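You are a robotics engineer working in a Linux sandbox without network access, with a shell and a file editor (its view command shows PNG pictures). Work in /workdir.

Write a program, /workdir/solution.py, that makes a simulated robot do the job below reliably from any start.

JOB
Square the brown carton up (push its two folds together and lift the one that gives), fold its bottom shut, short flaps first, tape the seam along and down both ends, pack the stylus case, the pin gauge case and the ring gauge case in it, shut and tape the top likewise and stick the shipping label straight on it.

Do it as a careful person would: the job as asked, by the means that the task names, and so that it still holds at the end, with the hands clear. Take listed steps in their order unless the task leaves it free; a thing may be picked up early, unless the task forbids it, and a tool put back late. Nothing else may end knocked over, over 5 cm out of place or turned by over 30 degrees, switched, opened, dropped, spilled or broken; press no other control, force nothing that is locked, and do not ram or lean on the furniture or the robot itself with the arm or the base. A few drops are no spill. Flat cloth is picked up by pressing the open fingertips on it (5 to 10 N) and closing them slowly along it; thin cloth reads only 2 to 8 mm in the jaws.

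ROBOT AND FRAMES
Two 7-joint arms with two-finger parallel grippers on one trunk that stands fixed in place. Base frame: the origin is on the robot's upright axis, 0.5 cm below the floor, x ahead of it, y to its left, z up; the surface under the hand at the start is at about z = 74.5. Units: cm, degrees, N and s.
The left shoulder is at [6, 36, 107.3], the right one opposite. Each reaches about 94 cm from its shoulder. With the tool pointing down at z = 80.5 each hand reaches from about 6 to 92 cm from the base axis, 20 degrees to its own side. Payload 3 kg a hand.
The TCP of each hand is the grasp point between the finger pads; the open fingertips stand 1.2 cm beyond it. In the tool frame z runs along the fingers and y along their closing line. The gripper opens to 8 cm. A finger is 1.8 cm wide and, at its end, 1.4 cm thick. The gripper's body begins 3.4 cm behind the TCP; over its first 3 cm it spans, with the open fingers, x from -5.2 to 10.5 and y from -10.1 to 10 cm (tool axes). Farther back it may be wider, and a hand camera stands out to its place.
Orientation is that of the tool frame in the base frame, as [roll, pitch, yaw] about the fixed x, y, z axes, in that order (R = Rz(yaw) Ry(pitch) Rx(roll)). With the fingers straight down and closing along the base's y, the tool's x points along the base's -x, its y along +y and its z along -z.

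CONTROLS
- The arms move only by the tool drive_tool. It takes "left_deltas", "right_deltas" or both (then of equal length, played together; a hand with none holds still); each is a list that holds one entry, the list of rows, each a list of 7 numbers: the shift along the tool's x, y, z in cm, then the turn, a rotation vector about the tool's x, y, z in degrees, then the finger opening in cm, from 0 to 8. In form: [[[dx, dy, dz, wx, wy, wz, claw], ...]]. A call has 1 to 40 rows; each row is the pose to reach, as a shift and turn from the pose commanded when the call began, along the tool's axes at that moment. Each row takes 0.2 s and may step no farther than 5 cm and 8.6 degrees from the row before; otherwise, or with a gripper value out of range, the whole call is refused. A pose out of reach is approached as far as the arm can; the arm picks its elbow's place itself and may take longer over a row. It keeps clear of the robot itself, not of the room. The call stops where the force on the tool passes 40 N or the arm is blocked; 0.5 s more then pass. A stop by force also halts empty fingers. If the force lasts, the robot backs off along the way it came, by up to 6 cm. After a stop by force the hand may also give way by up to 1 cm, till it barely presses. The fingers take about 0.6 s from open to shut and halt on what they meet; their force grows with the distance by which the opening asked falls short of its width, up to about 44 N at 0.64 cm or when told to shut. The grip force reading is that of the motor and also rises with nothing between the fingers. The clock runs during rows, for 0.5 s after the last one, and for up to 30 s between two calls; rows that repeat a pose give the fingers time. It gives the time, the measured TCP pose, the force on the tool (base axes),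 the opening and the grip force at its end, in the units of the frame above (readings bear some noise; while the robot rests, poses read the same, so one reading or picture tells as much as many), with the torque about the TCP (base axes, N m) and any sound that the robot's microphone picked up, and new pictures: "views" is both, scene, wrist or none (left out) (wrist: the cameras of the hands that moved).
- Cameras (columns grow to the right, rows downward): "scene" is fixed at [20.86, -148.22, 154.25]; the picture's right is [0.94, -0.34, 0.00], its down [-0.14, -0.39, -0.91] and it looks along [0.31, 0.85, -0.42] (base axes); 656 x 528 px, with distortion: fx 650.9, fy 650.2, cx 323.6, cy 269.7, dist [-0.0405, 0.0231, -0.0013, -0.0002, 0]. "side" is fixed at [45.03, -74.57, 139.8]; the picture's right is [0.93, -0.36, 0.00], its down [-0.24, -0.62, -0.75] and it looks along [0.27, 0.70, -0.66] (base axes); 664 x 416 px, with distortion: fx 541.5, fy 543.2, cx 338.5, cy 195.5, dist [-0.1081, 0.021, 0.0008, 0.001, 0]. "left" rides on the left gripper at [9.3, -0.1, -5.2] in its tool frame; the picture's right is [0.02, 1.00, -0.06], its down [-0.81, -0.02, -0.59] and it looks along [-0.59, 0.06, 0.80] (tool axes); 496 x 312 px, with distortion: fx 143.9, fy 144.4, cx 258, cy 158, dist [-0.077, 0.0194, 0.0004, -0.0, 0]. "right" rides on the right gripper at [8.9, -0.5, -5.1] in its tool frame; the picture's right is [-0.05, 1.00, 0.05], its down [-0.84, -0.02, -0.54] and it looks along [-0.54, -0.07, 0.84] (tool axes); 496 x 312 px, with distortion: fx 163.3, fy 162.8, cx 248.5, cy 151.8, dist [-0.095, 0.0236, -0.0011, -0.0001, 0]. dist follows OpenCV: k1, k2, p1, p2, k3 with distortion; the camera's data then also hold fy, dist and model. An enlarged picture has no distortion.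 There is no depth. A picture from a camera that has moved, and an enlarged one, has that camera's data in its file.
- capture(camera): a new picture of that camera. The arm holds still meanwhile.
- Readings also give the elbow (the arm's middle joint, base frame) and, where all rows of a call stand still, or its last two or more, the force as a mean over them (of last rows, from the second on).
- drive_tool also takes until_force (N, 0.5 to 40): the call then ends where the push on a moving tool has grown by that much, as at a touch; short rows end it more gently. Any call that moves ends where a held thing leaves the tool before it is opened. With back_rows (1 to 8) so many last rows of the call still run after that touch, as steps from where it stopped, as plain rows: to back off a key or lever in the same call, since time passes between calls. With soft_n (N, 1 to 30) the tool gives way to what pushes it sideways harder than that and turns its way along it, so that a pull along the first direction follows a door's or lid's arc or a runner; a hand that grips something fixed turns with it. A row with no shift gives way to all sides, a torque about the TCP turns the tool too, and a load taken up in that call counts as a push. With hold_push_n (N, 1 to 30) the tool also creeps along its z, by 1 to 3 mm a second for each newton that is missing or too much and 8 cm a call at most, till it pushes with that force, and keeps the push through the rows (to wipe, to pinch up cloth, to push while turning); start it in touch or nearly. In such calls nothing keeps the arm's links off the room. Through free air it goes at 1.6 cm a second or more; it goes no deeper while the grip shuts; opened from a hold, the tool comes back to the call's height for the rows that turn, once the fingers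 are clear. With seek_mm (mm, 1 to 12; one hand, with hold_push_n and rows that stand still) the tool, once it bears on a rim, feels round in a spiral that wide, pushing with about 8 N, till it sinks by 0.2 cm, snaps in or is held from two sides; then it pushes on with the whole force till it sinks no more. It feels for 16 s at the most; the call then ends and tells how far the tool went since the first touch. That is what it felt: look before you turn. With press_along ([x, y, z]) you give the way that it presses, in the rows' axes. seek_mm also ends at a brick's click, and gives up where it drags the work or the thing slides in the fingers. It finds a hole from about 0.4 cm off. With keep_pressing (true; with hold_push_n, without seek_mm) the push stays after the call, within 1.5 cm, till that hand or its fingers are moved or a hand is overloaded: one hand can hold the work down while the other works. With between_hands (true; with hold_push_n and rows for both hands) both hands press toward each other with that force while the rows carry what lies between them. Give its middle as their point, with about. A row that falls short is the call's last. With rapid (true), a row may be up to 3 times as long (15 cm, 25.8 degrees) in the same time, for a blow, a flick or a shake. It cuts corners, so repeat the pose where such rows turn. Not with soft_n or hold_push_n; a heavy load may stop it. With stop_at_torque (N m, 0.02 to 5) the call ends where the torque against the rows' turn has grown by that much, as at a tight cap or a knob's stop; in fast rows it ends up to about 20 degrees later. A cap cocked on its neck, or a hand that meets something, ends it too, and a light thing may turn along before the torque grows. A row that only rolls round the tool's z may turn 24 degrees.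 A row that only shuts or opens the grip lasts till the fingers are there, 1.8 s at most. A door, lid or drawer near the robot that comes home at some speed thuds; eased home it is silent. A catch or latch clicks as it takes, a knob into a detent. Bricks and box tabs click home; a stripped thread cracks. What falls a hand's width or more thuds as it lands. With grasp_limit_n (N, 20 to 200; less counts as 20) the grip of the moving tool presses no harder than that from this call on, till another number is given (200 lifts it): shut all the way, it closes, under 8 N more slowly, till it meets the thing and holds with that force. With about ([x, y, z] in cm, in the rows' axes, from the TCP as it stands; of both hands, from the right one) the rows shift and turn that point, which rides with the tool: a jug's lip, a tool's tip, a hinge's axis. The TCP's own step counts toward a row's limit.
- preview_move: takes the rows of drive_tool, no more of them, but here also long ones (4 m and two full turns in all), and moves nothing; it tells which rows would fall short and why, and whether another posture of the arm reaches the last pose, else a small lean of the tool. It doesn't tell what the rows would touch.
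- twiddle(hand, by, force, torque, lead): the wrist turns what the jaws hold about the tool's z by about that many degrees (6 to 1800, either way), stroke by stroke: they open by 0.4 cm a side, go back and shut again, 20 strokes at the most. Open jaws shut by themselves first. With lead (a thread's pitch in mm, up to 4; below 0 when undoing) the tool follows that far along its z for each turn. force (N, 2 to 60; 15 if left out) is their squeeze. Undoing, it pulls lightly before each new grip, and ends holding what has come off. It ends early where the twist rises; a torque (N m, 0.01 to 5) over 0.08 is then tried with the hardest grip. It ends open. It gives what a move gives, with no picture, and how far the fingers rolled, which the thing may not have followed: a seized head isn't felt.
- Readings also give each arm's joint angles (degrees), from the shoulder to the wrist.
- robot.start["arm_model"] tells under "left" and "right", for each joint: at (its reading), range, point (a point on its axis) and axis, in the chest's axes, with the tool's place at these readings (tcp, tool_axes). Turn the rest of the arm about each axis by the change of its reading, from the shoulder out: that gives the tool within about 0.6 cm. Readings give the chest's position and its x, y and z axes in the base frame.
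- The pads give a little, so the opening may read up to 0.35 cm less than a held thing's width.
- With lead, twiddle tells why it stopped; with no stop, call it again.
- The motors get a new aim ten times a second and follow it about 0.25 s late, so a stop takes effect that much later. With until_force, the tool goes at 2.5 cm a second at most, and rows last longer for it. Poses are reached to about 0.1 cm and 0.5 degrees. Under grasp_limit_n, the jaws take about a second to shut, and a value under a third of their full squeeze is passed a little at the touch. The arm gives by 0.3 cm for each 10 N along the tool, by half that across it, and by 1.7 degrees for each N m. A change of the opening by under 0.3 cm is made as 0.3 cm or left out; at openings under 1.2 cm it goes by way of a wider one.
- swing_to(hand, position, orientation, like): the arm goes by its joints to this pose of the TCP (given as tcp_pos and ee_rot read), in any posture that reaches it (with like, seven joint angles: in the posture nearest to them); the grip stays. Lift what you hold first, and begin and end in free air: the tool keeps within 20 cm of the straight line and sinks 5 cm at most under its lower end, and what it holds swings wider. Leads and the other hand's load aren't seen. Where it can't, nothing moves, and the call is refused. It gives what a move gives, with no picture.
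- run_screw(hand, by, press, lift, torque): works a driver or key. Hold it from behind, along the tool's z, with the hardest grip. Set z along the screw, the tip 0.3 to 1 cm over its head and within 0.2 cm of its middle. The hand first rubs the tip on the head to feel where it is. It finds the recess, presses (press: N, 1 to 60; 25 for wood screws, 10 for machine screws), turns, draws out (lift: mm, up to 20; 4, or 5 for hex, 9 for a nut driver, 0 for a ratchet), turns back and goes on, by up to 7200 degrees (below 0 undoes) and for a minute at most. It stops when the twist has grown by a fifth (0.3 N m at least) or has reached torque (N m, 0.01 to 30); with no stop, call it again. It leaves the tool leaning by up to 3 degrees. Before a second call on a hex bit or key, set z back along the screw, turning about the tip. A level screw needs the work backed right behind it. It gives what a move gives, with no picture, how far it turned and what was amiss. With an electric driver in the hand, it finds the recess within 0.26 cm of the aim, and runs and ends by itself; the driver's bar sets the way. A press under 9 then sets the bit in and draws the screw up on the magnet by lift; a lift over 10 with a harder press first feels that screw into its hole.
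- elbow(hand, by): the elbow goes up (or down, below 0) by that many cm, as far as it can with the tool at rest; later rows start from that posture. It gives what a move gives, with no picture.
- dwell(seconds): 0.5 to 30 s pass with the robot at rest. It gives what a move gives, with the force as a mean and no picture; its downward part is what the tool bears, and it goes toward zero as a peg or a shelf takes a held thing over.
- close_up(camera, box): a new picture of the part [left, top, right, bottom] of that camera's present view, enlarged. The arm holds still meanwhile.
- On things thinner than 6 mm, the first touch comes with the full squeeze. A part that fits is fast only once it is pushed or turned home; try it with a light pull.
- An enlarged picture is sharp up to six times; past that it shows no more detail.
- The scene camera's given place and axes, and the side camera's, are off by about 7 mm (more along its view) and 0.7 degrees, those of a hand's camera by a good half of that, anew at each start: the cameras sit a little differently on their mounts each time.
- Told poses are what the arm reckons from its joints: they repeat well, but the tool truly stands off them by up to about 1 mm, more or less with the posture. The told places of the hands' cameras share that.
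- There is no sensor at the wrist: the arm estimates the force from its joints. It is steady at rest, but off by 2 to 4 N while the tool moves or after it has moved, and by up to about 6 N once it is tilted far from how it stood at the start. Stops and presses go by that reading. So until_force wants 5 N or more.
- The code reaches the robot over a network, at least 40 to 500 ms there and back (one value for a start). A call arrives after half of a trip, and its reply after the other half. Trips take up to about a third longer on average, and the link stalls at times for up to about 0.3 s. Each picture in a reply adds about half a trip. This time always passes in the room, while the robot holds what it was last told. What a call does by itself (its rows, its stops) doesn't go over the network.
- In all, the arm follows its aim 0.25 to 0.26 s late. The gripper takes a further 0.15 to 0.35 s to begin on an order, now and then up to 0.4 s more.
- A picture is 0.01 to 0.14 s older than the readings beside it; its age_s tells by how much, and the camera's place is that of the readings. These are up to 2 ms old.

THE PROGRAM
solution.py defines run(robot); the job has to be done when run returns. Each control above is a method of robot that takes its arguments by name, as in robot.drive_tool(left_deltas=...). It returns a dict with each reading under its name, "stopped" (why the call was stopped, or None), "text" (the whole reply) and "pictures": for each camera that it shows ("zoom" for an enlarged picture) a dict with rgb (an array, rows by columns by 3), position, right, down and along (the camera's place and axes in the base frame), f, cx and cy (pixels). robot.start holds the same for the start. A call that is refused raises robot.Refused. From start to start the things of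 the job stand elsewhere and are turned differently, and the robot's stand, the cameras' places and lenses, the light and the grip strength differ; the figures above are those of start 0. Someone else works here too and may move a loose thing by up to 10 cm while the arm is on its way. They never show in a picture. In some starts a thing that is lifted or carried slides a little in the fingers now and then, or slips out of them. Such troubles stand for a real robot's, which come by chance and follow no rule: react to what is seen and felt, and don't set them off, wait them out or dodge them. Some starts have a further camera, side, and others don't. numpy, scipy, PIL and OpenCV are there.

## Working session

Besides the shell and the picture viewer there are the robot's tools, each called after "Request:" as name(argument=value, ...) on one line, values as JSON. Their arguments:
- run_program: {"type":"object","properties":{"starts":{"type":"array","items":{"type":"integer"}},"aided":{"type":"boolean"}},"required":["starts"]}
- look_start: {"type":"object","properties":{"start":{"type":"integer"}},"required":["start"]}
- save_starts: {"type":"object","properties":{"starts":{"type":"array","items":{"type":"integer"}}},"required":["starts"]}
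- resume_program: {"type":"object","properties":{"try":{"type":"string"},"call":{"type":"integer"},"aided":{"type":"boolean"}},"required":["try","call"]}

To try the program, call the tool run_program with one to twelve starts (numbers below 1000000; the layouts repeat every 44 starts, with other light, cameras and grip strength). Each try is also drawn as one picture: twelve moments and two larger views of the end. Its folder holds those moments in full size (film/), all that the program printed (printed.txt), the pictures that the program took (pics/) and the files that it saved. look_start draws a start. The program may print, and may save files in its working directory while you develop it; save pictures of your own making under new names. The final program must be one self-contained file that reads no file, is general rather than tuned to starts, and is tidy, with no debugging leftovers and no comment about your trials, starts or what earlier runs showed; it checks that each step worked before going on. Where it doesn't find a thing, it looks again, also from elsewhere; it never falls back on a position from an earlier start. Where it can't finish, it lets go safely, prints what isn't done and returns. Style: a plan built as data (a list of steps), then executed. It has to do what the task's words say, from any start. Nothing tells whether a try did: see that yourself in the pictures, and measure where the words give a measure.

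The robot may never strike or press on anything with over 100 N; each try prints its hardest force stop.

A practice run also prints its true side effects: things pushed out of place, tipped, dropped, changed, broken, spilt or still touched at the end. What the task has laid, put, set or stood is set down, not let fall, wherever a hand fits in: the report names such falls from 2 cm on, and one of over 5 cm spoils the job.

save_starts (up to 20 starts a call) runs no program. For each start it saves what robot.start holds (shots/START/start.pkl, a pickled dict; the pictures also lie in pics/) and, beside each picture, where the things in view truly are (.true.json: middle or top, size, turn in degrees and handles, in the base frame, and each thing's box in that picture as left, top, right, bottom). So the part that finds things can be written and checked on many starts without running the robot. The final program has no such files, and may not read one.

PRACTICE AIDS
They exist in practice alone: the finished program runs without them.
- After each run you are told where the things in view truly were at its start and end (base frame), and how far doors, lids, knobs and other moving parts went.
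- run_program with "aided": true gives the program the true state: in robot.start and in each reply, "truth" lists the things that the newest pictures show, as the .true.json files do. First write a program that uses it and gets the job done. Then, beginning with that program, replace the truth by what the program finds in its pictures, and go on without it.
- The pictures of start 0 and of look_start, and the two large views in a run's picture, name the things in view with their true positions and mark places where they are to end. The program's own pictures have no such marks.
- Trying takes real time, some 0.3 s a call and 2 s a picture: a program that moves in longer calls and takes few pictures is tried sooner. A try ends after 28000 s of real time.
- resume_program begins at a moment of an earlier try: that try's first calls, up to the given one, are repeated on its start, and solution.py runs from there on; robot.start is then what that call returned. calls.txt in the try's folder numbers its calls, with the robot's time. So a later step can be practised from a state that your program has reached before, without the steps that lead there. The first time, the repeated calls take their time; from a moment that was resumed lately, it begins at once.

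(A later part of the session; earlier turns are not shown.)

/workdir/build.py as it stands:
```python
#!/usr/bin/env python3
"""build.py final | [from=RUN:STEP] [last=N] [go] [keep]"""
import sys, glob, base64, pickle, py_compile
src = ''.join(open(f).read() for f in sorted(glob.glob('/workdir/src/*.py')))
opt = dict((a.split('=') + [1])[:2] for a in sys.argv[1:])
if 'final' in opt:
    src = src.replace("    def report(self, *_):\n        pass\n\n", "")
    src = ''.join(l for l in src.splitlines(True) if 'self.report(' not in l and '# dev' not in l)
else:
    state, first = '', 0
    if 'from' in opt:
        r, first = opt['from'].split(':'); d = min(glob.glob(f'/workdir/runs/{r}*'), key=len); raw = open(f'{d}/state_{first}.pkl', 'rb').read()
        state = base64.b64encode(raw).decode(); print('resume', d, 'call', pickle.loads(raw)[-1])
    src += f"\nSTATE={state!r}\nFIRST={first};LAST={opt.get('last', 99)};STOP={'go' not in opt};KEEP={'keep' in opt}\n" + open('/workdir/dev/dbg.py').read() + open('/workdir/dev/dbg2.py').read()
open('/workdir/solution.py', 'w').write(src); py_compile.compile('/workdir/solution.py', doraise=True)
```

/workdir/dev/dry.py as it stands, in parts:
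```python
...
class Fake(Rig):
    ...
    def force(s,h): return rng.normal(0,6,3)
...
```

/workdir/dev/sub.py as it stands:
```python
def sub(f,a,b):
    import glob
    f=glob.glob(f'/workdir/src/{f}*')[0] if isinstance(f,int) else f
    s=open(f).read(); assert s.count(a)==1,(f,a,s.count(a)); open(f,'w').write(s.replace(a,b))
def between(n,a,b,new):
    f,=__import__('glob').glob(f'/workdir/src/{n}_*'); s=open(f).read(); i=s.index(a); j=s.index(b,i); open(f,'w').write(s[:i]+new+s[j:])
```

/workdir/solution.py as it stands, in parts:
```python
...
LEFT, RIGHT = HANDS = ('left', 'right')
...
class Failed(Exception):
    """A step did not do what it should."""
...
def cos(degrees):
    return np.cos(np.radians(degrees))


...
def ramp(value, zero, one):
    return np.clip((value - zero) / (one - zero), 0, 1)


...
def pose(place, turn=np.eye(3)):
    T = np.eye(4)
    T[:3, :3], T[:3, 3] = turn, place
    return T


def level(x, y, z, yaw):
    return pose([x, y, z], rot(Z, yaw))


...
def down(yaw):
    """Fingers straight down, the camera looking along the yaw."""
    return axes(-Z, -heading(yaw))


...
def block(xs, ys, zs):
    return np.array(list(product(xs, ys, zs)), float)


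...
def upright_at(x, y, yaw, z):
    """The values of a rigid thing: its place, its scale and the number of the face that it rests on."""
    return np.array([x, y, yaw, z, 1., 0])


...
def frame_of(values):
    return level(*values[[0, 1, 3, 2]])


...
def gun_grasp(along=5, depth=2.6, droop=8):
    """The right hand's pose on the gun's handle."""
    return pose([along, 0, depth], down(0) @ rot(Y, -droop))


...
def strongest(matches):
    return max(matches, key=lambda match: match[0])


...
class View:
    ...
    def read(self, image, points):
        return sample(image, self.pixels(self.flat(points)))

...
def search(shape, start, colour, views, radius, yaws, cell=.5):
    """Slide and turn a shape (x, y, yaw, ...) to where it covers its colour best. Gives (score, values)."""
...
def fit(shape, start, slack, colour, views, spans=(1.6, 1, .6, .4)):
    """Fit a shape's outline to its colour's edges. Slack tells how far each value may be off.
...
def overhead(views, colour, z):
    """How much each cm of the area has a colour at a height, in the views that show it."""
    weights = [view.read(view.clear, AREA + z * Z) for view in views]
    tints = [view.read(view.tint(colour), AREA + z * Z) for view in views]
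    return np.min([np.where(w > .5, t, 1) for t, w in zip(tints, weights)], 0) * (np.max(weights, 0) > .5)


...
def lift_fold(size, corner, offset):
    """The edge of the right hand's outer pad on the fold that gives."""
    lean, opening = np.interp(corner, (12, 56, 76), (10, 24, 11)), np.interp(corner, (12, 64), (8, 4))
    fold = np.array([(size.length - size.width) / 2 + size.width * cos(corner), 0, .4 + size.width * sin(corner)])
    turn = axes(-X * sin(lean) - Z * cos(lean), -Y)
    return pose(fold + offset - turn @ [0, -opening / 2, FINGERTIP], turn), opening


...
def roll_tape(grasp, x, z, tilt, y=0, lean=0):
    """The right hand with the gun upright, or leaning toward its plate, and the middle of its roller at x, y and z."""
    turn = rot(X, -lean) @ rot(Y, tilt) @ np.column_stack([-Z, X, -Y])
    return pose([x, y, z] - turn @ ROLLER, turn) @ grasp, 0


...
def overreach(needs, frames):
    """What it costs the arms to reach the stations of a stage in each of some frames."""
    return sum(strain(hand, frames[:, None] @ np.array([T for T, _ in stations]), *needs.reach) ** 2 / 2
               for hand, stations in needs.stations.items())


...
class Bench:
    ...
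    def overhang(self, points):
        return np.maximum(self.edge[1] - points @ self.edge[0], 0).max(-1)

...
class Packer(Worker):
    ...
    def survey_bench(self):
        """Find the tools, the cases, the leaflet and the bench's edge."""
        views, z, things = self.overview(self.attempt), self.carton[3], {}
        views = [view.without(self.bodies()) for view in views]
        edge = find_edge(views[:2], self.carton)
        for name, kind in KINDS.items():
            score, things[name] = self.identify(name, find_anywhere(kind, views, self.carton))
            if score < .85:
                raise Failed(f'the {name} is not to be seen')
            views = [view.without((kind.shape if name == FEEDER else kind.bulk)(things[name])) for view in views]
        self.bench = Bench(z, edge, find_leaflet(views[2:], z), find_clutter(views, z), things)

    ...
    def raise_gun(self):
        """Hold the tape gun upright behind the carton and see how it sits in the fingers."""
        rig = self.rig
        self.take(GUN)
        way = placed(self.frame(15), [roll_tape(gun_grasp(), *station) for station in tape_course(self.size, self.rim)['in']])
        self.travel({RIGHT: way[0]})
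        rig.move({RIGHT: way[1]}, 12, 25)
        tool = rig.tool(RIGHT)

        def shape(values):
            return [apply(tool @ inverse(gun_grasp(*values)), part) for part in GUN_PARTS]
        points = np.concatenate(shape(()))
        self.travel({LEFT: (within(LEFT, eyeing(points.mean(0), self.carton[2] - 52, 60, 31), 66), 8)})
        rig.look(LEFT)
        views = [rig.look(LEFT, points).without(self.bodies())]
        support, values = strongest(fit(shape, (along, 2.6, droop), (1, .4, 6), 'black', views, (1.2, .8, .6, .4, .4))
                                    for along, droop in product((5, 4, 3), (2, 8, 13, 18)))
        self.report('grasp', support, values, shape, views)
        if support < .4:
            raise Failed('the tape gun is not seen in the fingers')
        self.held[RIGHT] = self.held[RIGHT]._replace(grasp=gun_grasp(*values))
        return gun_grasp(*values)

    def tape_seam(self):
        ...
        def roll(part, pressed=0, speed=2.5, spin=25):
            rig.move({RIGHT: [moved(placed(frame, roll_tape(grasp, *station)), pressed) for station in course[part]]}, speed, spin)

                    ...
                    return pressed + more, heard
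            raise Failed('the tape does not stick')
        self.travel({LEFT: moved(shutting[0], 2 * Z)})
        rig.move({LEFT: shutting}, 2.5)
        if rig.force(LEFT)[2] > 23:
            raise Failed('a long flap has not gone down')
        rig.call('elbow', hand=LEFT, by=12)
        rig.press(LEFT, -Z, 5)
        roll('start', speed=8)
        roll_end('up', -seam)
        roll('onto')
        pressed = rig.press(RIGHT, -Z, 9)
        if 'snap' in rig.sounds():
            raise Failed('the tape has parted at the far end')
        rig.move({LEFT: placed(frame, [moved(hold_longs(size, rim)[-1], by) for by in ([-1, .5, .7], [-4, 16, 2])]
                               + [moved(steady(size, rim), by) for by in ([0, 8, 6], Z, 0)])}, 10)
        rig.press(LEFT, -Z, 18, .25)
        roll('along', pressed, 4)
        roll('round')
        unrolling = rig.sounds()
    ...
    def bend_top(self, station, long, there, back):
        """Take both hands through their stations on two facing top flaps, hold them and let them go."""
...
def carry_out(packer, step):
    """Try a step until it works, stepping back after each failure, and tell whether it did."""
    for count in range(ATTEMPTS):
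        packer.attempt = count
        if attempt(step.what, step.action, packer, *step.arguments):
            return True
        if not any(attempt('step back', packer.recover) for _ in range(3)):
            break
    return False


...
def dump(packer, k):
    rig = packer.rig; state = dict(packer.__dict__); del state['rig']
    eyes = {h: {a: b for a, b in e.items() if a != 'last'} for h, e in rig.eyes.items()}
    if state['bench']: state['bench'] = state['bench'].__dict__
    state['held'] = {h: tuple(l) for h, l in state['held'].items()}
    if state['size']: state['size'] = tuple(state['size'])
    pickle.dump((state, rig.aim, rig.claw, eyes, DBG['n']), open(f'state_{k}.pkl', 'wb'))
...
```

```bash
cd /workdir && cat > /tmp/e.py <<'E'
exec(open('dev/sub.py').read())
sub(70,'product((5, 4, 3), (2, 8, 13, 18)))','product(range(5, -6, -1), (2, 8, 13, 18)))')
sub(70,'''        if support < .4:
            raise Failed('the tape gun is not seen in the fingers')
        self.held[RIGHT] = self.held[RIGHT]._replace(grasp=gun_grasp(*values))
''','''        if support > .3:
            self.held[RIGHT] = self.held[RIGHT]._replace(grasp=gun_grasp(*values))
        if support < .4 or values[0] < 2:
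            raise Failed('the tape gun has slid in the fingers')
''')
sub(70,'''        roll('start', speed=8)
''','''        roll('start', speed=8)
        if rig.force(RIGHT)[2] > 15:
            raise Failed('the tape gun has met the bench')
''')
sub(70,"            if score < .85:\n","            if score < .85 - .02 * self.attempt:\n")
sub(90,"for _ in range(3)):","for _ in range(5)):")
E
python3 /tmp/e.py && ./build.py go && python3 dev/dry.py 122_start38 2>&1 | tail -2 | cut -c1-200; ./build.py final; wc solution.py; awk 'length>130{c++} length>140{d++} END{print c,d}' solution.py; grep -n "report\|dev\b\|print(\|open(\|pickle\|start [0-9]\|trial" solution.py | cut -c1-140; python3 -m pyflakes solution.py 2>&1 | head; sed -n 1,45p solution.py; python3 - <<'E'
import ast,re
s=open('/workdir/solution.py').read(); t=ast.parse(s)
names=[n.name for n in ast.walk(t) if isinstance(n,(ast.FunctionDef,ast.ClassDef))]+[x.id for n in t.body if isinstance(n,ast.Assign) for x in ast.walk(n.targets[0]) if isinstance(x,ast.Name)]
print('unused',[n for n in names if len(re.findall(r'\b'+n+r'\b',s))<2])
for f in ast.walk(t):
    if isinstance(f,ast.FunctionDef):
        st={x.id for x in ast.walk(f) if isinstance(x,ast.Name) and isinstance(x.ctx,ast.Store)}|{a.arg for a in f.args.args}; ld={x.id for x in ast.walk(f) if isinstance(x,ast.Name) and isinstance(x.ctx,ast.Load)}
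        if st-ld-{'_','self'}: print(f.name,st-ld-{'_','self'})
E
```

```text
dry run done
  2218  14721 115055 solution.py
18 1
1071:def needs_to_open(size):
1793:        self.settle(needs_to_open(size))
2197:        print(f'Could not {what}: {failure}.')
2217:            print('Not done: ' + '; '.join(left.what for left in PLAN[done:]) + '.')
python3.13: No module named pyflakes
"""Square up a carton, shut and tape its bottom, pack three cases, shut and tape its top and label it.

The job is the list PLAN at the end of this file. Units are cm, degrees, N and s; poses are 4 x 4 matrices
in the base frame.
"""
import warnings
from collections import namedtuple
from contextlib import suppress
from copy import copy
from itertools import product

import cv2
import numpy as np
from scipy import ndimage
from scipy.spatial.transform import Rotation

warnings.filterwarnings('ignore', 'Gimbal lock')

X, Y, Z = np.eye(3)
LEFT, RIGHT = HANDS = ('left', 'right')
SIDE = {LEFT: 1, RIGHT: -1}
OTHER = {LEFT: RIGHT, RIGHT: LEFT}


class Failed(Exception):
    """A step did not do what it should."""


class Refusal(Failed):
    """The robot would not take a call."""


class Jolt(Failed):
    """The force on a hand has stopped a move."""


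class FalseAlarm(Jolt):
    """Open fingers that no longer bear on the carton have stopped a move, as if they had lost a load."""


class OutOfReach(Failed):
    """An arm could not follow its way."""


# ---------------------------------------------------------------- geometry
unused ['OVERTURNED']
```

```bash
cd /workdir && awk 'length>128{print FILENAME": "$0}' src/*.py | grep -v "self.report(" ; grep -n "#" solution.py | grep -v -- "# ---" | cut -c1-170
```

```text
src/25_shapes.py:         return np.r_[block((start,), (-half, half), (low, low + thickness)), block((end,), (-half, half), (high, high + thickness))]
src/30_vision.py:     'brown': lambda warm, green, light: (ramp(warm - 2 * green, .25, .5) * ramp(green, -.3, -.2), warm - 2.5 * green - .8 * light),
src/30_vision.py:     'bench': lambda warm, green, light: (ramp(abs(warm + .05), .25, .17) * ramp(abs(green), .1, .05) * ramp(light, -1.3, -1), None),
src/30_vision.py:     'orange or shiny': lambda warm, green, light: (ramp(glow := np.maximum(warm - green, light - np.median(light)), .4, .7), glow),
src/40_find.py:     blobs = sum(ndimage.gaussian_filter(overhead([view], kind.colours[0], z + 2), 2) for view in views) * ramp(bare, 0, .4) * near
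src/45_ways.py:     arc = [5.7 * X + np.interp(slope, (12, 35), (10.55, 10.95)) * (Z * sin(slope) - X * cos(slope)) for slope in (49, 40, 30, 20)]
src/45_ways.py:     gaps = [np.max(abs(apply(inverse(level(x, y, label[2, 3] - FEEDER_TOP, yaw)), hand)) - np.multiply(size, [.5, .5, 1]), 1).min()
src/50_bench.py:             costs += np.minimum(overreach(later, frames) + 40 * self.crowding(self.fixtures(), spread(frames, swept_by(later))) ** 3, 3)
src/60_job.py:             starts = [self.carton] + [search(shape, guess, 'card', views, radius, range(-turn, turn + 1, 6), 1)[1] for guess in guesses]
src/60_job.py:             return *strongest(fit(shape, start, (3, 3, 15, 0, *slack), 'card', views, (3, 2, 1.4, 1, .6, .4)) for start in starts), state
src/60_job.py:                                         for start in (values, search(kind.shape, values, colour, views, 3, range(-12, 13, 4))[1]))
src/60_job.py:         grasps = [level(0, 0, height - .45 + abs(roll) / 30, yaw) @ pose(share * length * X, rot(X, roll) @ rot(Y, -pitch) @ down(0))
src/60_job.py:         rig.move({RIGHT: [within(RIGHT, frame_of(values) @ pose([along, 0, up], down(yaw)), 65) for along, up in ((0, 18), (9, 33))]}, 8)
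src/60_job.py:         spots = np.array([upright_at(*spot, bench.z) for spot in product(range(42, 72, 4), range(-72, -20, 4), range(-60, 121, 20))])
src/60_job.py:                  + bench.overhang(points - 12 * bench.edge[0]) + np.linalg.norm((spots - self.gun_home)[:, :3] / [20, 20, 60], axis=1))
src/60_job.py:         pull = min((-length * heading(bearing(goal[:3, 3] - SHOULDER[hand]) + turn) for turn, length in product(turns, lengths)), key=cost)
src/70_steps.py:                 lift_fold(size, corner, -np.interp(corner, (12, 30, 76), (by + .3, .3, .1)) * (X * cos(corner) + Z * sin(corner))))
src/70_steps.py:         depths = [press - .25 * ramp(c, 110, 120) for c in corners[:11]] + [np.interp(c, (75, 95), (.1, press - .25)) for c in corners[11:]]
src/70_steps.py:             rig.move({RIGHT: [moved(placed(frame, roll_tape(grasp, *station)), pressed) for station in course[part]]}, speed, spin)
src/70_steps.py:             self.bend_top(spread_flap, long, [(0, 1.5), *((flare, 0) for flare in range(0, 141, 10))], [(125, 0), (110, 0), (90, .5), (70, 1)])
src/70_steps.py:             rig.move({hand: (rig.aim[hand], 0 if hand in self.held else max(rig.claw[hand], 3)) for hand in HANDS}, grasp_limit_n=200)
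147:SINKING = 11  # cm/s at most, so that a hand never comes down hard on anything
230:        for hand, path in paths.items():  # a long, fast move ends in free air, where it shows how far the rows have drifted
293:        with suppress(Failed):  # a thing that shifts as they meet it ends the call early
368:FLOOR = .75  # the height of the carton's floor on its two layers of flaps
416:# The tape gun lies on its side; its x runs from the middle of the handle to the head.
438:# A thing's shape, its colour for each face that it may rest on, after how many degrees it looks the same again, and
439:# the room that it takes up.
471:# For each colour: how much a pixel has it, and what grows toward it at an edge.
482:GAMMA = 2.2  # edges are blurred evenly only in linear light
694:BENCH_TOP = 74.5  # roughly, until it has been felt
1061:# What a stage of the work needs: the hands' stations, the points that loads sweep, those that have to be on the
1062:# bench, the spots (x, y, yaw) to choose from, further points where no case may lie, how little and how far an
1063:# arm may be stretched, and the needs of the stages that had best follow on the same spot.
1454:        if name == GUN and best[0] < 1:  # its red handle alone matches either way round and on any face
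1733:CREASING = 5  # seconds for which a crease is held, so that it sets
1734:WORK = block(range(30, 79), range(-40, 17), (0,))  # where both arms can work on the carton
```

```bash
cd /workdir && cp solution.py /tmp/final_before.py && cat > /tmp/e.py <<'E'
import glob
# (text in the line, piece that starts the next line)
cuts=[("(low, low + thickness)), block","block((end,)"),("'brown': lambda","warm - 2.5 * green"),("'bench': lambda","* ramp(light, -1.3"),
("'orange or shiny': lambda",None),("blobs = sum(ndimage.gaussian_filter(overhead([view], kind","for view in views)"),("arc = [5.7 * X","for slope in"),
("gaps = [np.max(abs(apply","- np.multiply(size"),("costs += np.minimum(overreach(later","+ 40 * self"),("starts = [self.carton] +","for guess in"),
("return *strongest(fit(shape, start, (3, 3, 15","for start in starts"),("for start in (values, search(kind.shape","search(kind.shape"),
("grasps = [level(0, 0, height - .45","@ pose(share"),("frame_of(values) @ pose([along, 0, up], down(yaw)), 65)","for along, up"),
("spots = np.array([upright_at(*spot","for spot in"),("+ bench.overhang(points - 12","+ np.linalg.norm((spots"),("pull = min((-length","for turn, length"),
("lift_fold(size, corner, -np.interp(corner, (12, 30, 76)","* (X * cos(corner)"),("depths = [press - .25","for c in corners[11:]"),
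("roll_tape(grasp, *station)), pressed)","speed, spin)"),("self.bend_top(spread_flap","[(125, 0)"),("0 if hand in self.held else max(rig.claw","grasp_limit_n=200")]
for f in glob.glob('src/*.py'):
    out=[]
    for l in open(f).read().split('\n'):
        for key,piece in cuts:
            if key in l and len(l)>128:
                i=l.index(piece) if piece else l.rindex('glow),')
                stack=[]
                for k,c in enumerate(l[:i]):
                    if c in '([{': stack.append(k)
                    elif c in ')]}' and stack: stack.pop()
                indent=stack[-1]+1 if stack else len(l)-len(l.lstrip())
                l=l[:i].rstrip()+'\n'+' '*indent+l[i:]; break
        out.append(l)
    open(f,'w').write('\n'.join(out))
E
python3 /tmp/e.py; ./build.py go && python3 dev/dry.py 122_start38 2>&1 | tail -1; ./build.py final; python3 -c "
import ast
print(ast.dump(ast.parse(open('/tmp/final_before.py').read()))==ast.dump(ast.parse(open('solution.py').read())))
import solution"; awk 'length>128{c++} END{print c+0}' solution.py; rm -rf /tmp/src_134 __pycache__; cp -r src /tmp/src_134; cp solution.py /tmp/final_134.py; md5sum solution.py; python3 - <<'E'
import glob,re,collections
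c=collections.Counter(int(d.split('start')[1])%44 for r in ('122','123','124','129','130','133') for d in glob.glob(f'/workdir/runs/{r}_*'))
print([k for k in range(44) if c[k]==0],[k for k in range(44) if c[k]==1])
E
```

```text
dry run done
True
0
87ff269983f584076e5ef2fd6bd6cb0c  solution.py
[40, 41, 42, 43] [2, 4, 5, 6, 7, 8, 9, 10, 11, 12, 13, 14, 16, 21, 22, 24, 26, 27, 28, 29, 30, 31, 32, 33, 34, 35]
```

Request:
run_program(starts=[40,41,42,43,134,135,136,137,138,139,140,141])

```text
start 40: the program ran to its end; ended at 1164 s after 458 calls; force stops 0; side effects: none; picture: runs/134_start40/film.png
truly, at the start (base frame, cm): brown carton middle [69.4, -10.3, 74.2], turned -113.0 degrees; stylus case middle [76.0, 8.5, 75.4], turned -110.0 degrees; brown carton inside top [65.4, -8.5, 81.7], turned -113.0 degrees; pin gauge case middle [81.0, -0.9, 75.9], turned -12.0 degrees; ring gauge case middle [77.5, 19.9, 75.7], turned -162.0 degrees; shipping label middle [90.8, 14.5, 81.5], turned -74.0 degrees; brown carton back wall middle [63.6, -23.8, 75.1], turned to 178.0 degrees (shut 90.0, open 0.0); brown carton right wall middle [62.5, -26.4, 74.4], turned to 2.0 degrees (shut 90.0, open 0.0); brown carton back bottom flap middle [55.6, -20.3, 75.1], turned to 0.0 degrees (shut 90.0, open 0.0); brown carton right bottom flap middle [54.8, -23.1, 74.4], turned to -0.0 degrees (shut 90.0, open 0.0); brown carton back top flap middle [71.6, -27.2, 75.1], turned to 0.0 degrees (shut 90.0, open 0.0); red tape gun middle [56.6, -40.7, 76.9], turned -35.0 degrees; brown carton right top flap middle [70.1, -29.7, 74.4], turned to -0.0 degrees (shut 90.0, open 0.0); brown carton front bottom flap middle [61.4, -6.8, 74.2], turned to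 0.0 degrees (shut 90.0, open 0.0); brown carton left wall middle [70.5, -7.6, 74.8], turned to 2.0 degrees (shut 90.0, open 0.0); brown carton front top flap middle [77.4, -13.7, 74.2], turned to 0.0 degrees (shut 90.0, open 0.0)
truly, at the end (base frame, cm): brown carton middle [61.3, -12.4, 79.1], turned -172.0 degrees; stylus case middle [65.3, -4.2, 76.1], turned 97.0 degrees; brown carton inside top [60.2, -5.0, 74.8], turned -172.0 degrees; pin gauge case middle [55.8, -7.7, 76.3], turned -77.0 degrees; ring gauge case middle [59.9, -1.2, 76.2], turned -79.0 degrees; shipping label middle [59.4, -7.8, 84.3], turned -82.0 degrees; red tape gun middle [56.7, -40.8, 76.9], turned -35.0 degrees; brown carton back top flap middle [59.7, -1.2, 84.1], turned to 90.2 degrees (shut 90.0, open 0.0); brown carton right top flap middle [53.6, -5.9, 83.7], turned to 89.9 degrees (shut 90.0, open 0.0); brown carton front top flap middle [60.8, -8.7, 84.1], turned to 90.3 degrees (shut 90.0, open 0.0); brown carton back wall middle [59.1, 2.5, 79.1], turned to 90.2 degrees (shut 90.0, open 0.0); brown carton right wall middle [49.9, -6.5, 79.1], turned to 89.8 degrees (shut 90.0, open 0.0)
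truly, parts that move: brown carton back wall turns from 90 (shut) to 0 (open) degrees: 178 at the start, 45 to 178 on the way, 90.2 at the end; brown carton right wall turns from 90 (shut) to 0 (open) degrees: 2 at the start, 2 to 135 on the way, 89.8 at the end; brown carton back bottom flap turns from 90 (shut) to 0 (open) degrees: 0 at the start, -0.1 to 90.3 on the way, 90 at the end; brown carton right bottom flap turns from 90 (shut) to 0 (open) degrees: -0 at the start, -4.4 to 108.4 on the way, 89.7 at the end; brown carton back top flap turns from 90 (shut) to 0 (open) degrees: 0 at the start, -137.8 to 90.3 on the way, 90.2 at the end; brown carton right top flap turns from 90 (shut) to 0 (open) degrees: -0 at the start, -138.8 to 109.6 on the way, 89.9 at the end; brown carton front bottom flap turns from 90 (shut) to 0 (open) degrees: 0 at the start, -0.2 to 90.3 on the way, 90 at the end; brown carton left wall turns from 90 (shut) to 0 (open) degrees: 2 at the start, 2 to 135 on the way, 89.8 at the end
Could not tape the top: stopped in row 8 (right hand): the held thing left the tool; the commanded pose is now the measured one.

start 41: the program ran to its end; ended at 1180 s after 461 calls; force stops 0; side effects: none; picture: runs/134_start41/film.png
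truly, at the start (base frame, cm): stylus case middle [75.4, 0.6, 75.5], turned 161.0 degrees; brown carton inside top [47.5, -11.3, 81.4], turned 172.0 degrees; pin gauge case middle [76.3, -10.9, 75.7], turned 20.0 degrees; ring gauge case middle [61.2, 4.8, 75.8], turned -33.0 degrees; shipping label middle [75.8, 13.4, 81.7], turned -112.0 degrees; label feeder middle [78.2, 12.4, 78.0], turned -112.0 degrees; brown carton left top flap middle [48.9, -23.7, 75.0], turned to 0.0 degrees (shut 90.0, open 0.0); brown carton front top flap middle [45.7, -23.6, 74.4], turned to 0.0 degrees (shut 90.0, open 0.0); brown carton left wall middle [50.1, -15.9, 75.0], turned to 2.0 degrees (shut 90.0, open 0.0); brown carton back top flap middle [32.1, -21.5, 75.3], turned to 0.0 degrees (shut 90.0, open 0.0); brown carton left bottom flap middle [51.2, -8.1, 75.0], turned to 0.0 degrees (shut 90.0, open 0.0); brown carton back wall middle [33.3, -13.4, 75.3], turned to 178.0 degrees (shut 90.0, open 0.0); brown carton front bottom flap middle [48.1, -7.3, 74.4], turned to 0.0 degrees (shut 90.0, open 0.0); brown carton right top flap middle [28.9, -20.7, 74.6], turned to -0.0 degrees (shut 90.0, open 0.0); brown carton right wall middle [30.1, -12.9, 74.6], turned to 2.0 degrees (shut 90.0, open 0.0); yellow lead plug middle [69.2, 41.8, 74.9], turned -177.0 degrees
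truly, at the end (base frame, cm): brown carton middle [60.4, -1.8, 79.1], turned -4.0 degrees; stylus case middle [54.8, -8.3, 76.2], turned 85.0 degrees; brown carton inside top [59.9, -8.8, 75.0], turned -4.0 degrees; pin gauge case middle [64.9, -7.5, 76.4], turned 88.0 degrees; ring gauge case middle [59.4, -8.8, 76.2], turned 177.0 degrees; shipping label middle [58.9, -10.9, 84.0], turned -95.0 degrees; brown carton left top flap middle [53.1, -8.3, 83.5], turned to 90.0 degrees (shut 90.0, open 0.0); brown carton back top flap middle [59.6, -12.4, 83.8], turned to 90.3 degrees (shut 90.0, open 0.0); brown carton front top flap middle [60.1, -5.3, 83.8], turned to 90.3 degrees (shut 90.0, open 0.0); brown carton back wall middle [59.4, -15.9, 79.1], turned to 90.2 degrees (shut 90.0, open 0.0)
truly, parts that move: brown carton left top flap turns from 90 (shut) to 0 (open) degrees: 0 at the start, -139.1 to 109.5 on the way, 90 at the end; brown carton front top flap turns from 90 (shut) to 0 (open) degrees: 0 at the start, -135.1 to 90.3 on the way, 90.3 at the end; brown carton left wall turns from 90 (shut) to 0 (open) degrees: 2 at the start, 2 to 135 on the way, 89.8 at the end; brown carton back top flap turns from 90 (shut) to 0 (open) degrees: 0 at the start, -139.4 to 90.4 on the way, 90.3 at the end; brown carton left bottom flap turns from 90 (shut) to 0 (open) degrees: 0 at the start, 0 to 108.7 on the way, 89.7 at the end; brown carton back wall turns from 90 (shut) to 0 (open) degrees: 178 at the start, 45 to 178 on the way, 90.2 at the end; brown carton front bottom flap turns from 90 (shut) to 0 (open) degrees: 0 at the start, -1.4 to 90.3 on the way, 90 at the end; brown carton right top flap turns from 90 (shut) to 0 (open) degrees: -0 at the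 start, -140.1 to 109.1 on the way, 90 at the end

start 42: the program ran to its end; ended at 1063 s after 454 calls; force stops 0; side effects: none; picture: runs/134_start42/film.png
truly, at the start (base frame, cm): stylus case middle [69.6, 9.1, 75.1], turned -134.0 degrees; brown carton inside top [65.4, -17.0, 80.7], turned -109.0 degrees; pin gauge case middle [52.9, 0.0, 75.3], turned 53.0 degrees; ring gauge case middle [55.2, 18.8, 75.4], turned 43.0 degrees; shipping label middle [82.6, 10.7, 81.3], turned -76.0 degrees; brown carton back bottom flap middle [57.4, -27.9, 74.8], turned to 0.0 degrees (shut 90.0, open 0.0); brown carton right bottom flap middle [56.5, -31.5, 74.2], turned to -0.0 degrees (shut 90.0, open 0.0); brown carton back wall middle [65.2, -30.7, 74.8], turned to 178.0 degrees (shut 90.0, open 0.0); brown carton right wall middle [64.0, -34.2, 74.2], turned to 2.0 degrees (shut 90.0, open 0.0); brown carton front bottom flap middle [61.7, -15.7, 74.0], turned to 0.0 degrees (shut 90.0, open 0.0); brown carton left bottom flap middle [63.3, -12.3, 74.6], turned to 0.0 degrees (shut 90.0, open 0.0); brown carton back top flap middle [73.0, -33.4, 74.8], turned to 0.0 degrees (shut 90.0, open 0.0); brown carton left wall middle [70.8, -14.9, 74.6], turned to 2.0 degrees (shut 90.0, open 0.0); brown carton right top flap middle [71.4, -36.8, 74.2], turned to -0.0 degrees (shut 90.0, open 0.0); red tape gun middle [55.3, -55.3, 76.7], turned 23.0 degrees; label feeder middle [85.2, 11.4, 77.6], turned -76.0 degrees
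truly, at the end (base frame, cm): brown carton middle [57.7, -14.3, 79.0], turned 175.0 degrees; stylus case middle [63.5, -7.9, 75.8], turned -95.0 degrees; brown carton inside top [58.3, -7.6, 74.6], turned 175.0 degrees; pin gauge case middle [53.3, -8.6, 76.0], turned 89.0 degrees; ring gauge case middle [58.5, -10.3, 75.7], turned -2.0 degrees; shipping label middle [56.9, -9.3, 84.1], turned -95.0 degrees; brown carton right top flap middle [51.2, -7.0, 83.5], turned to 89.9 degrees (shut 90.0, open 0.0); brown carton front top flap middle [58.0, -10.9, 83.9], turned to 90.3 degrees (shut 90.0, open 0.0); brown carton back top flap middle [58.5, -4.2, 83.9], turned to 90.3 degrees (shut 90.0, open 0.0); brown carton right wall middle [47.9, -6.7, 79.0], turned to 89.9 degrees (shut 90.0, open 0.0); brown carton back wall middle [58.8, -0.9, 79.0], turned to 90.2 degrees (shut 90.0, open 0.0); red tape gun middle [55.7, -55.3, 76.7], turned 23.0 degrees
truly, parts that move: brown carton back bottom flap turns from 90 (shut) to 0 (open) degrees: 0 at the start, 0 to 90.4 on the way, 90 at the end; brown carton right bottom flap turns from 90 (shut) to 0 (open) degrees: -0 at the start, -4.3 to 109.3 on the way, 89.6 at the end; brown carton back wall turns from 90 (shut) to 0 (open) degrees: 178 at the start, 45.3 to 178 on the way, 90.2 at the end; brown carton right wall turns from 90 (shut) to 0 (open) degrees: 2 at the start, 2 to 134.7 on the way, 89.9 at the end; brown carton front bottom flap turns from 90 (shut) to 0 (open) degrees: 0 at the start, -1.2 to 90.4 on the way, 90 at the end; brown carton left bottom flap turns from 90 (shut) to 0 (open) degrees: 0 at the start, 0 to 107.2 on the way, 89.6 at the end; brown carton back top flap turns from 90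 (shut) to 0 (open) degrees: 0 at the start, -137.9 to 90.4 on the way, 90.3 at the end; brown carton left wall turns from 90 (shut) to 0 (open) degrees: 2 at the start, 2 to 134.7 on the way, 89.9 at the end
Could not pack the ring gauge case: stopped in row 4 (left hand): the held thing left the tool; the commanded pose is now the measured one.

start 43: the program ran to its end; ended at 1153 s after 494 calls; force stops 0; side effects: none; picture: runs/134_start43/film.png
truly, at the start (base frame, cm): brown carton middle [58.2, -18.5, 74.6], turned -124.0 degrees; stylus case middle [63.0, 19.3, 75.8], turned -130.0 degrees; brown carton inside top [54.5, -15.9, 81.4], turned -124.0 degrees; pin gauge case middle [60.8, 7.0, 76.0], turned 22.0 degrees; ring gauge case middle [76.3, 10.1, 76.1], turned -176.0 degrees; shipping label middle [83.5, -0.1, 81.9], turned -100.0 degrees; brown carton back top flap middle [57.7, -34.3, 75.4], turned to 0.0 degrees (shut 90.0, open 0.0); brown carton back wall middle [50.7, -29.5, 75.4], turned to 178.0 degrees (shut 90.0, open 0.0); brown carton right top flap middle [56.0, -36.1, 74.8], turned to -0.0 degrees (shut 90.0, open 0.0); brown carton front top flap middle [65.2, -23.3, 74.6], turned to 0.0 degrees (shut 90.0, open 0.0); brown carton left top flap middle [66.3, -21.0, 75.2], turned to 0.0 degrees (shut 90.0, open 0.0); brown carton right wall middle [49.3, -31.6, 74.8], turned to 2.0 degrees (shut 90.0, open 0.0); brown carton left wall middle [59.6, -16.5, 75.2], turned to 2.0 degrees (shut 90.0, open 0.0); brown carton back bottom flap middle [43.6, -24.7, 75.4], turned to 0.0 degrees (shut 90.0, open 0.0); brown carton right bottom flap middle [42.6, -27.0, 74.8], turned to -0.0 degrees (shut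 90.0, open 0.0); brown carton left bottom flap middle [52.8, -11.9, 75.2], turned to 0.0 degrees (shut 90.0, open 0.0)
truly, at the end (base frame, cm): brown carton middle [60.1, -20.8, 79.7], turned -179.0 degrees; stylus case middle [65.9, -13.7, 76.5], turned 85.0 degrees; brown carton inside top [60.0, -13.9, 75.2], turned -179.0 degrees; pin gauge case middle [54.7, -14.1, 76.7], turned 96.0 degrees; ring gauge case middle [60.7, -11.6, 76.6], turned -92.0 degrees; shipping label middle [60.1, -15.7, 85.0], turned -89.0 degrees; brown carton back top flap middle [59.9, -10.5, 84.8], turned to 90.3 degrees (shut 90.0, open 0.0); brown carton front top flap middle [60.0, -17.4, 84.8], turned to 90.3 degrees (shut 90.0, open 0.0); brown carton right top flap middle [54.1, -14.0, 84.4], turned to 89.9 degrees (shut 90.0, open 0.0); brown carton back wall middle [59.9, -7.0, 79.7], turned to 90.3 degrees (shut 90.0, open 0.0); red tape gun middle [61.0, -58.3, 77.3], turned 51.0 degrees
truly, parts that move: brown carton back top flap turns from 90 (shut) to 0 (open) degrees: 0 at the start, -141.2 to 90.4 on the way, 90.3 at the end; brown carton back wall turns from 90 (shut) to 0 (open) degrees: 178 at the start, 45 to 178 on the way, 90.3 at the end; brown carton right top flap turns from 90 (shut) to 0 (open) degrees: -0 at the start, -138.3 to 109.7 on the way, 89.9 at the end; brown carton front top flap turns from 90 (shut) to 0 (open) degrees: 0 at the start, -136.6 to 90.3 on the way, 90.3 at the end; brown carton left top flap turns from 90 (shut) to 0 (open) degrees: 0 at the start, -139.8 to 109.2 on the way, 89.9 at the end; brown carton right wall turns from 90 (shut) to 0 (open) degrees: 2 at the start, 2 to 135 on the way, 89.7 at the end; brown carton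 left wall turns from 90 (shut) to 0 (open) degrees: 2 at the start, 2 to 135 on the way, 89.7 at the end; brown carton back bottom flap turns from 90 (shut) to 0 (open) degrees: 0 at the start, 0 to 90.4 on the way, 90 at the end
Could not clear room for the work: stopped in row 4 (left hand): the held thing left the tool; the commanded pose is now the measured one.

start 134: the program ran to its end; ended at 1119 s after 437 calls; force stops 0; side effects: none; picture: runs/134_start134/film.png
truly, at the start (base frame, cm): brown carton middle [64.6, -13.0, 75.0], turned -87.0 degrees; stylus case middle [64.8, 15.0, 76.2], turned -15.0 degrees; brown carton inside top [60.2, -13.3, 82.4], turned -87.0 degrees; pin gauge case middle [62.2, 3.1, 76.4], turned -134.0 degrees; ring gauge case middle [76.2, 5.6, 76.5], turned -95.0 degrees; shipping label middle [86.7, 12.5, 82.4], turned -100.0 degrees; brown carton back bottom flap middle [56.6, -27.9, 75.9], turned to 0.0 degrees (shut 90.0, open 0.0); brown carton right bottom flap middle [57.2, -30.5, 75.3], turned to -0.0 degrees (shut 90.0, open 0.0); brown carton front bottom flap middle [55.9, -13.5, 75.0], turned to 0.0 degrees (shut 90.0, open 0.0); brown carton left bottom flap middle [56.1, -10.8, 75.7], turned to 0.0 degrees (shut 90.0, open 0.0); brown carton back wall middle [65.3, -27.4, 75.9], turned to 178.0 degrees (shut 90.0, open 0.0); brown carton right wall middle [65.5, -30.1, 75.3], turned to 2.0 degrees (shut 90.0, open 0.0); yellow lead plug middle [75.3, 43.8, 75.5], turned 164.0 degrees; brown carton left wall middle [64.4, -10.4, 75.7], turned to 2.0 degrees (shut 90.0, open 0.0); brown carton back top flap middle [74.0, -27.0, 75.9], turned to 0.0 degrees (shut 90.0, open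 0.0); black lead plug middle [74.5, 51.5, 75.5], turned -180.0 degrees
truly, at the end (base frame, cm): brown carton middle [60.6, -11.4, 80.1], turned -175.0 degrees; stylus case middle [66.0, -3.5, 76.9], turned 86.0 degrees; brown carton inside top [60.0, -4.0, 75.6], turned -175.0 degrees; pin gauge case middle [55.1, -6.5, 77.1], turned -80.0 degrees; ring gauge case middle [60.1, -0.4, 77.1], turned 12.0 degrees; shipping label middle [59.2, -6.6, 85.3], turned -86.0 degrees; brown carton back top flap middle [59.6, -0.3, 85.1], turned to 90.3 degrees (shut 90.0, open 0.0); brown carton right top flap middle [53.7, -4.6, 84.7], turned to 90.0 degrees (shut 90.0, open 0.0); brown carton front top flap middle [60.3, -7.7, 85.1], turned to 90.3 degrees (shut 90.0, open 0.0); brown carton back wall middle [59.3, 3.3, 80.1], turned to 90.3 degrees (shut 90.0, open 0.0); brown carton right wall middle [50.0, -4.9, 80.1], turned to 89.7 degrees (shut 90.0, open 0.0)
truly, parts that move: brown carton back bottom flap turns from 90 (shut) to 0 (open) degrees: 0 at the start, 0 to 90.3 on the way, 90 at the end; brown carton right bottom flap turns from 90 (shut) to 0 (open) degrees: -0 at the start, -4.2 to 109.4 on the way, 89.7 at the end; brown carton front bottom flap turns from 90 (shut) to 0 (open) degrees: 0 at the start, -1.6 to 90.3 on the way, 90 at the end; brown carton left bottom flap turns from 90 (shut) to 0 (open) degrees: 0 at the start, 0 to 107.8 on the way, 89.7 at the end; brown carton back wall turns from 90 (shut) to 0 (open) degrees: 178 at the start, 45 to 178 on the way, 90.3 at the end; brown carton right wall turns from 90 (shut) to 0 (open) degrees: 2 at the start, 2 to 135 on the way, 89.7 at the end; brown carton left wall turns from 90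 (shut) to 0 (open) degrees: 2 at the start, 2 to 135 on the way, 89.7 at the end; brown carton back top flap turns from 90 (shut) to 0 (open) degrees: 0 at the start, -140 to 90.3 on the way, 90.3 at the end

start 135: the program ran to its end; ended at 1145 s after 430 calls; force stops 1, the hardest at 40 N; side effects: none; picture: runs/134_start135/film.png
truly, at the start (base frame, cm): brown carton middle [58.8, -8.4, 74.4], turned 116.0 degrees; stylus case middle [60.1, 24.7, 75.5], turned -117.0 degrees; brown carton inside top [62.6, -6.6, 81.7], turned 116.0 degrees; pin gauge case middle [52.3, 19.6, 75.7], turned 112.0 degrees; ring gauge case middle [83.9, 13.8, 75.8], turned -45.0 degrees; shipping label middle [82.6, 29.8, 81.8], turned -47.0 degrees; brown carton left wall middle [60.0, -10.7, 75.1], turned to 2.0 degrees (shut 90.0, open 0.0); brown carton left bottom flap middle [67.2, -7.2, 75.1], turned to 0.0 degrees (shut 90.0, open 0.0); brown carton front bottom flap middle [66.4, -4.7, 74.4], turned to 0.0 degrees (shut 90.0, open 0.0); brown carton left top flap middle [52.8, -14.2, 75.1], turned to 0.0 degrees (shut 90.0, open 0.0); red tape gun middle [75.9, -32.4, 77.2], turned 52.0 degrees; brown carton front top flap middle [51.3, -12.1, 74.4], turned to 0.0 degrees (shut 90.0, open 0.0); brown carton back wall middle [52.6, 4.3, 75.3], turned to 178.0 degrees (shut 90.0, open 0.0); brown carton back bottom flap middle [60.1, 8.1, 75.3], turned to 0.0 degrees (shut 90.0, open 0.0); brown carton back top flap middle [45.0, 0.6, 75.3], turned to 0.0 degrees (shut 90.0, open 0.0); brown carton right wall middle [51.4, 6.6, 74.7], turned to 2.0 degrees (shut 90.0, open 0.0)
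truly, at the end (base frame, cm): brown carton middle [61.0, -13.3, 79.2], turned -172.0 degrees; brown carton inside top [60.0, -6.0, 75.0], turned -172.0 degrees; pin gauge case middle [55.6, -8.6, 76.4], turned -79.0 degrees; ring gauge case middle [59.8, -2.4, 76.3], turned -171.0 degrees; shipping label middle [59.7, -8.4, 84.2], turned -82.0 degrees; brown carton back top flap middle [59.5, -2.4, 84.0], turned to 90.2 degrees (shut 90.0, open 0.0); brown carton right top flap middle [53.9, -6.8, 83.6], turned to 89.9 degrees (shut 90.0, open 0.0); brown carton front top flap middle [60.5, -9.7, 84.0], turned to 90.2 degrees (shut 90.0, open 0.0); brown carton back wall middle [59.0, 1.2, 79.2], turned to 90.2 degrees (shut 90.0, open 0.0); brown carton right wall middle [50.3, -7.3, 79.2], turned to 89.8 degrees (shut 90.0, open 0.0)
truly, parts that move: brown carton left wall turns from 90 (shut) to 0 (open) degrees: 2 at the start, 2 to 134.3 on the way, 89.8 at the end; brown carton left bottom flap turns from 90 (shut) to 0 (open) degrees: 0 at the start, 0 to 108.2 on the way, 89.7 at the end; brown carton front bottom flap turns from 90 (shut) to 0 (open) degrees: 0 at the start, -0.1 to 90.4 on the way, 90 at the end; brown carton left top flap turns from 90 (shut) to 0 (open) degrees: 0 at the start, -139.1 to 109.4 on the way, 89.9 at the end; brown carton front top flap turns from 90 (shut) to 0 (open) degrees: 0 at the start, -137.7 to 90.3 on the way, 90.2 at the end; brown carton back wall turns from 90 (shut) to 0 (open) degrees: 178 at the start, 45.7 to 178 on the way, 90.2 at the end; brown carton back bottom flap turns from 90 (shut) to 0 (open) degrees: 0 at the start, 0 to 90.3 on the way, 90 at the end; brown carton back top flap turns from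 90 (shut) to 0 (open) degrees: 0 at the start, -138.6 to 90.3 on the way, 90.2 at the end

start 136: the program ran to its end; ended at 1149 s after 438 calls; force stops 0; side effects: none; picture: runs/134_start136/film.png
truly, at the start (base frame, cm): brown carton middle [66.6, -9.7, 73.2], turned 158.0 degrees; stylus case middle [70.1, 15.6, 74.4], turned -161.0 degrees; brown carton inside top [68.1, -6.0, 80.4], turned 158.0 degrees; pin gauge case middle [41.8, 9.2, 74.6], turned 179.0 degrees; ring gauge case middle [56.8, 27.3, 74.7], turned -55.0 degrees; shipping label middle [68.1, 29.5, 80.6], turned -83.0 degrees; brown carton left top flap middle [66.5, -18.0, 73.9], turned to 0.0 degrees (shut 90.0, open 0.0); brown carton front top flap middle [63.6, -17.2, 73.2], turned to 0.0 degrees (shut 90.0, open 0.0); brown carton left wall middle [69.4, -10.7, 73.9], turned to 2.0 degrees (shut 90.0, open 0.0); brown carton back top flap middle [50.5, -12.1, 74.1], turned to 0.0 degrees (shut 90.0, open 0.0); brown carton back wall middle [53.5, -4.5, 74.1], turned to 178.0 degrees (shut 90.0, open 0.0); brown carton right top flap middle [47.9, -10.6, 73.5], turned to -0.0 degrees (shut 90.0, open 0.0); label feeder middle [70.7, 29.8, 76.8], turned -83.0 degrees; brown carton left bottom flap middle [72.2, -3.5, 73.9], turned to 0.0 degrees (shut 90.0, open 0.0); brown carton front bottom flap middle [69.6, -2.1, 73.2], turned to 0.0 degrees (shut 90.0, open 0.0); brown carton right wall middle [50.7, -3.4, 73.5], turned to 2.0 degrees (shut 90.0, open 0.0)
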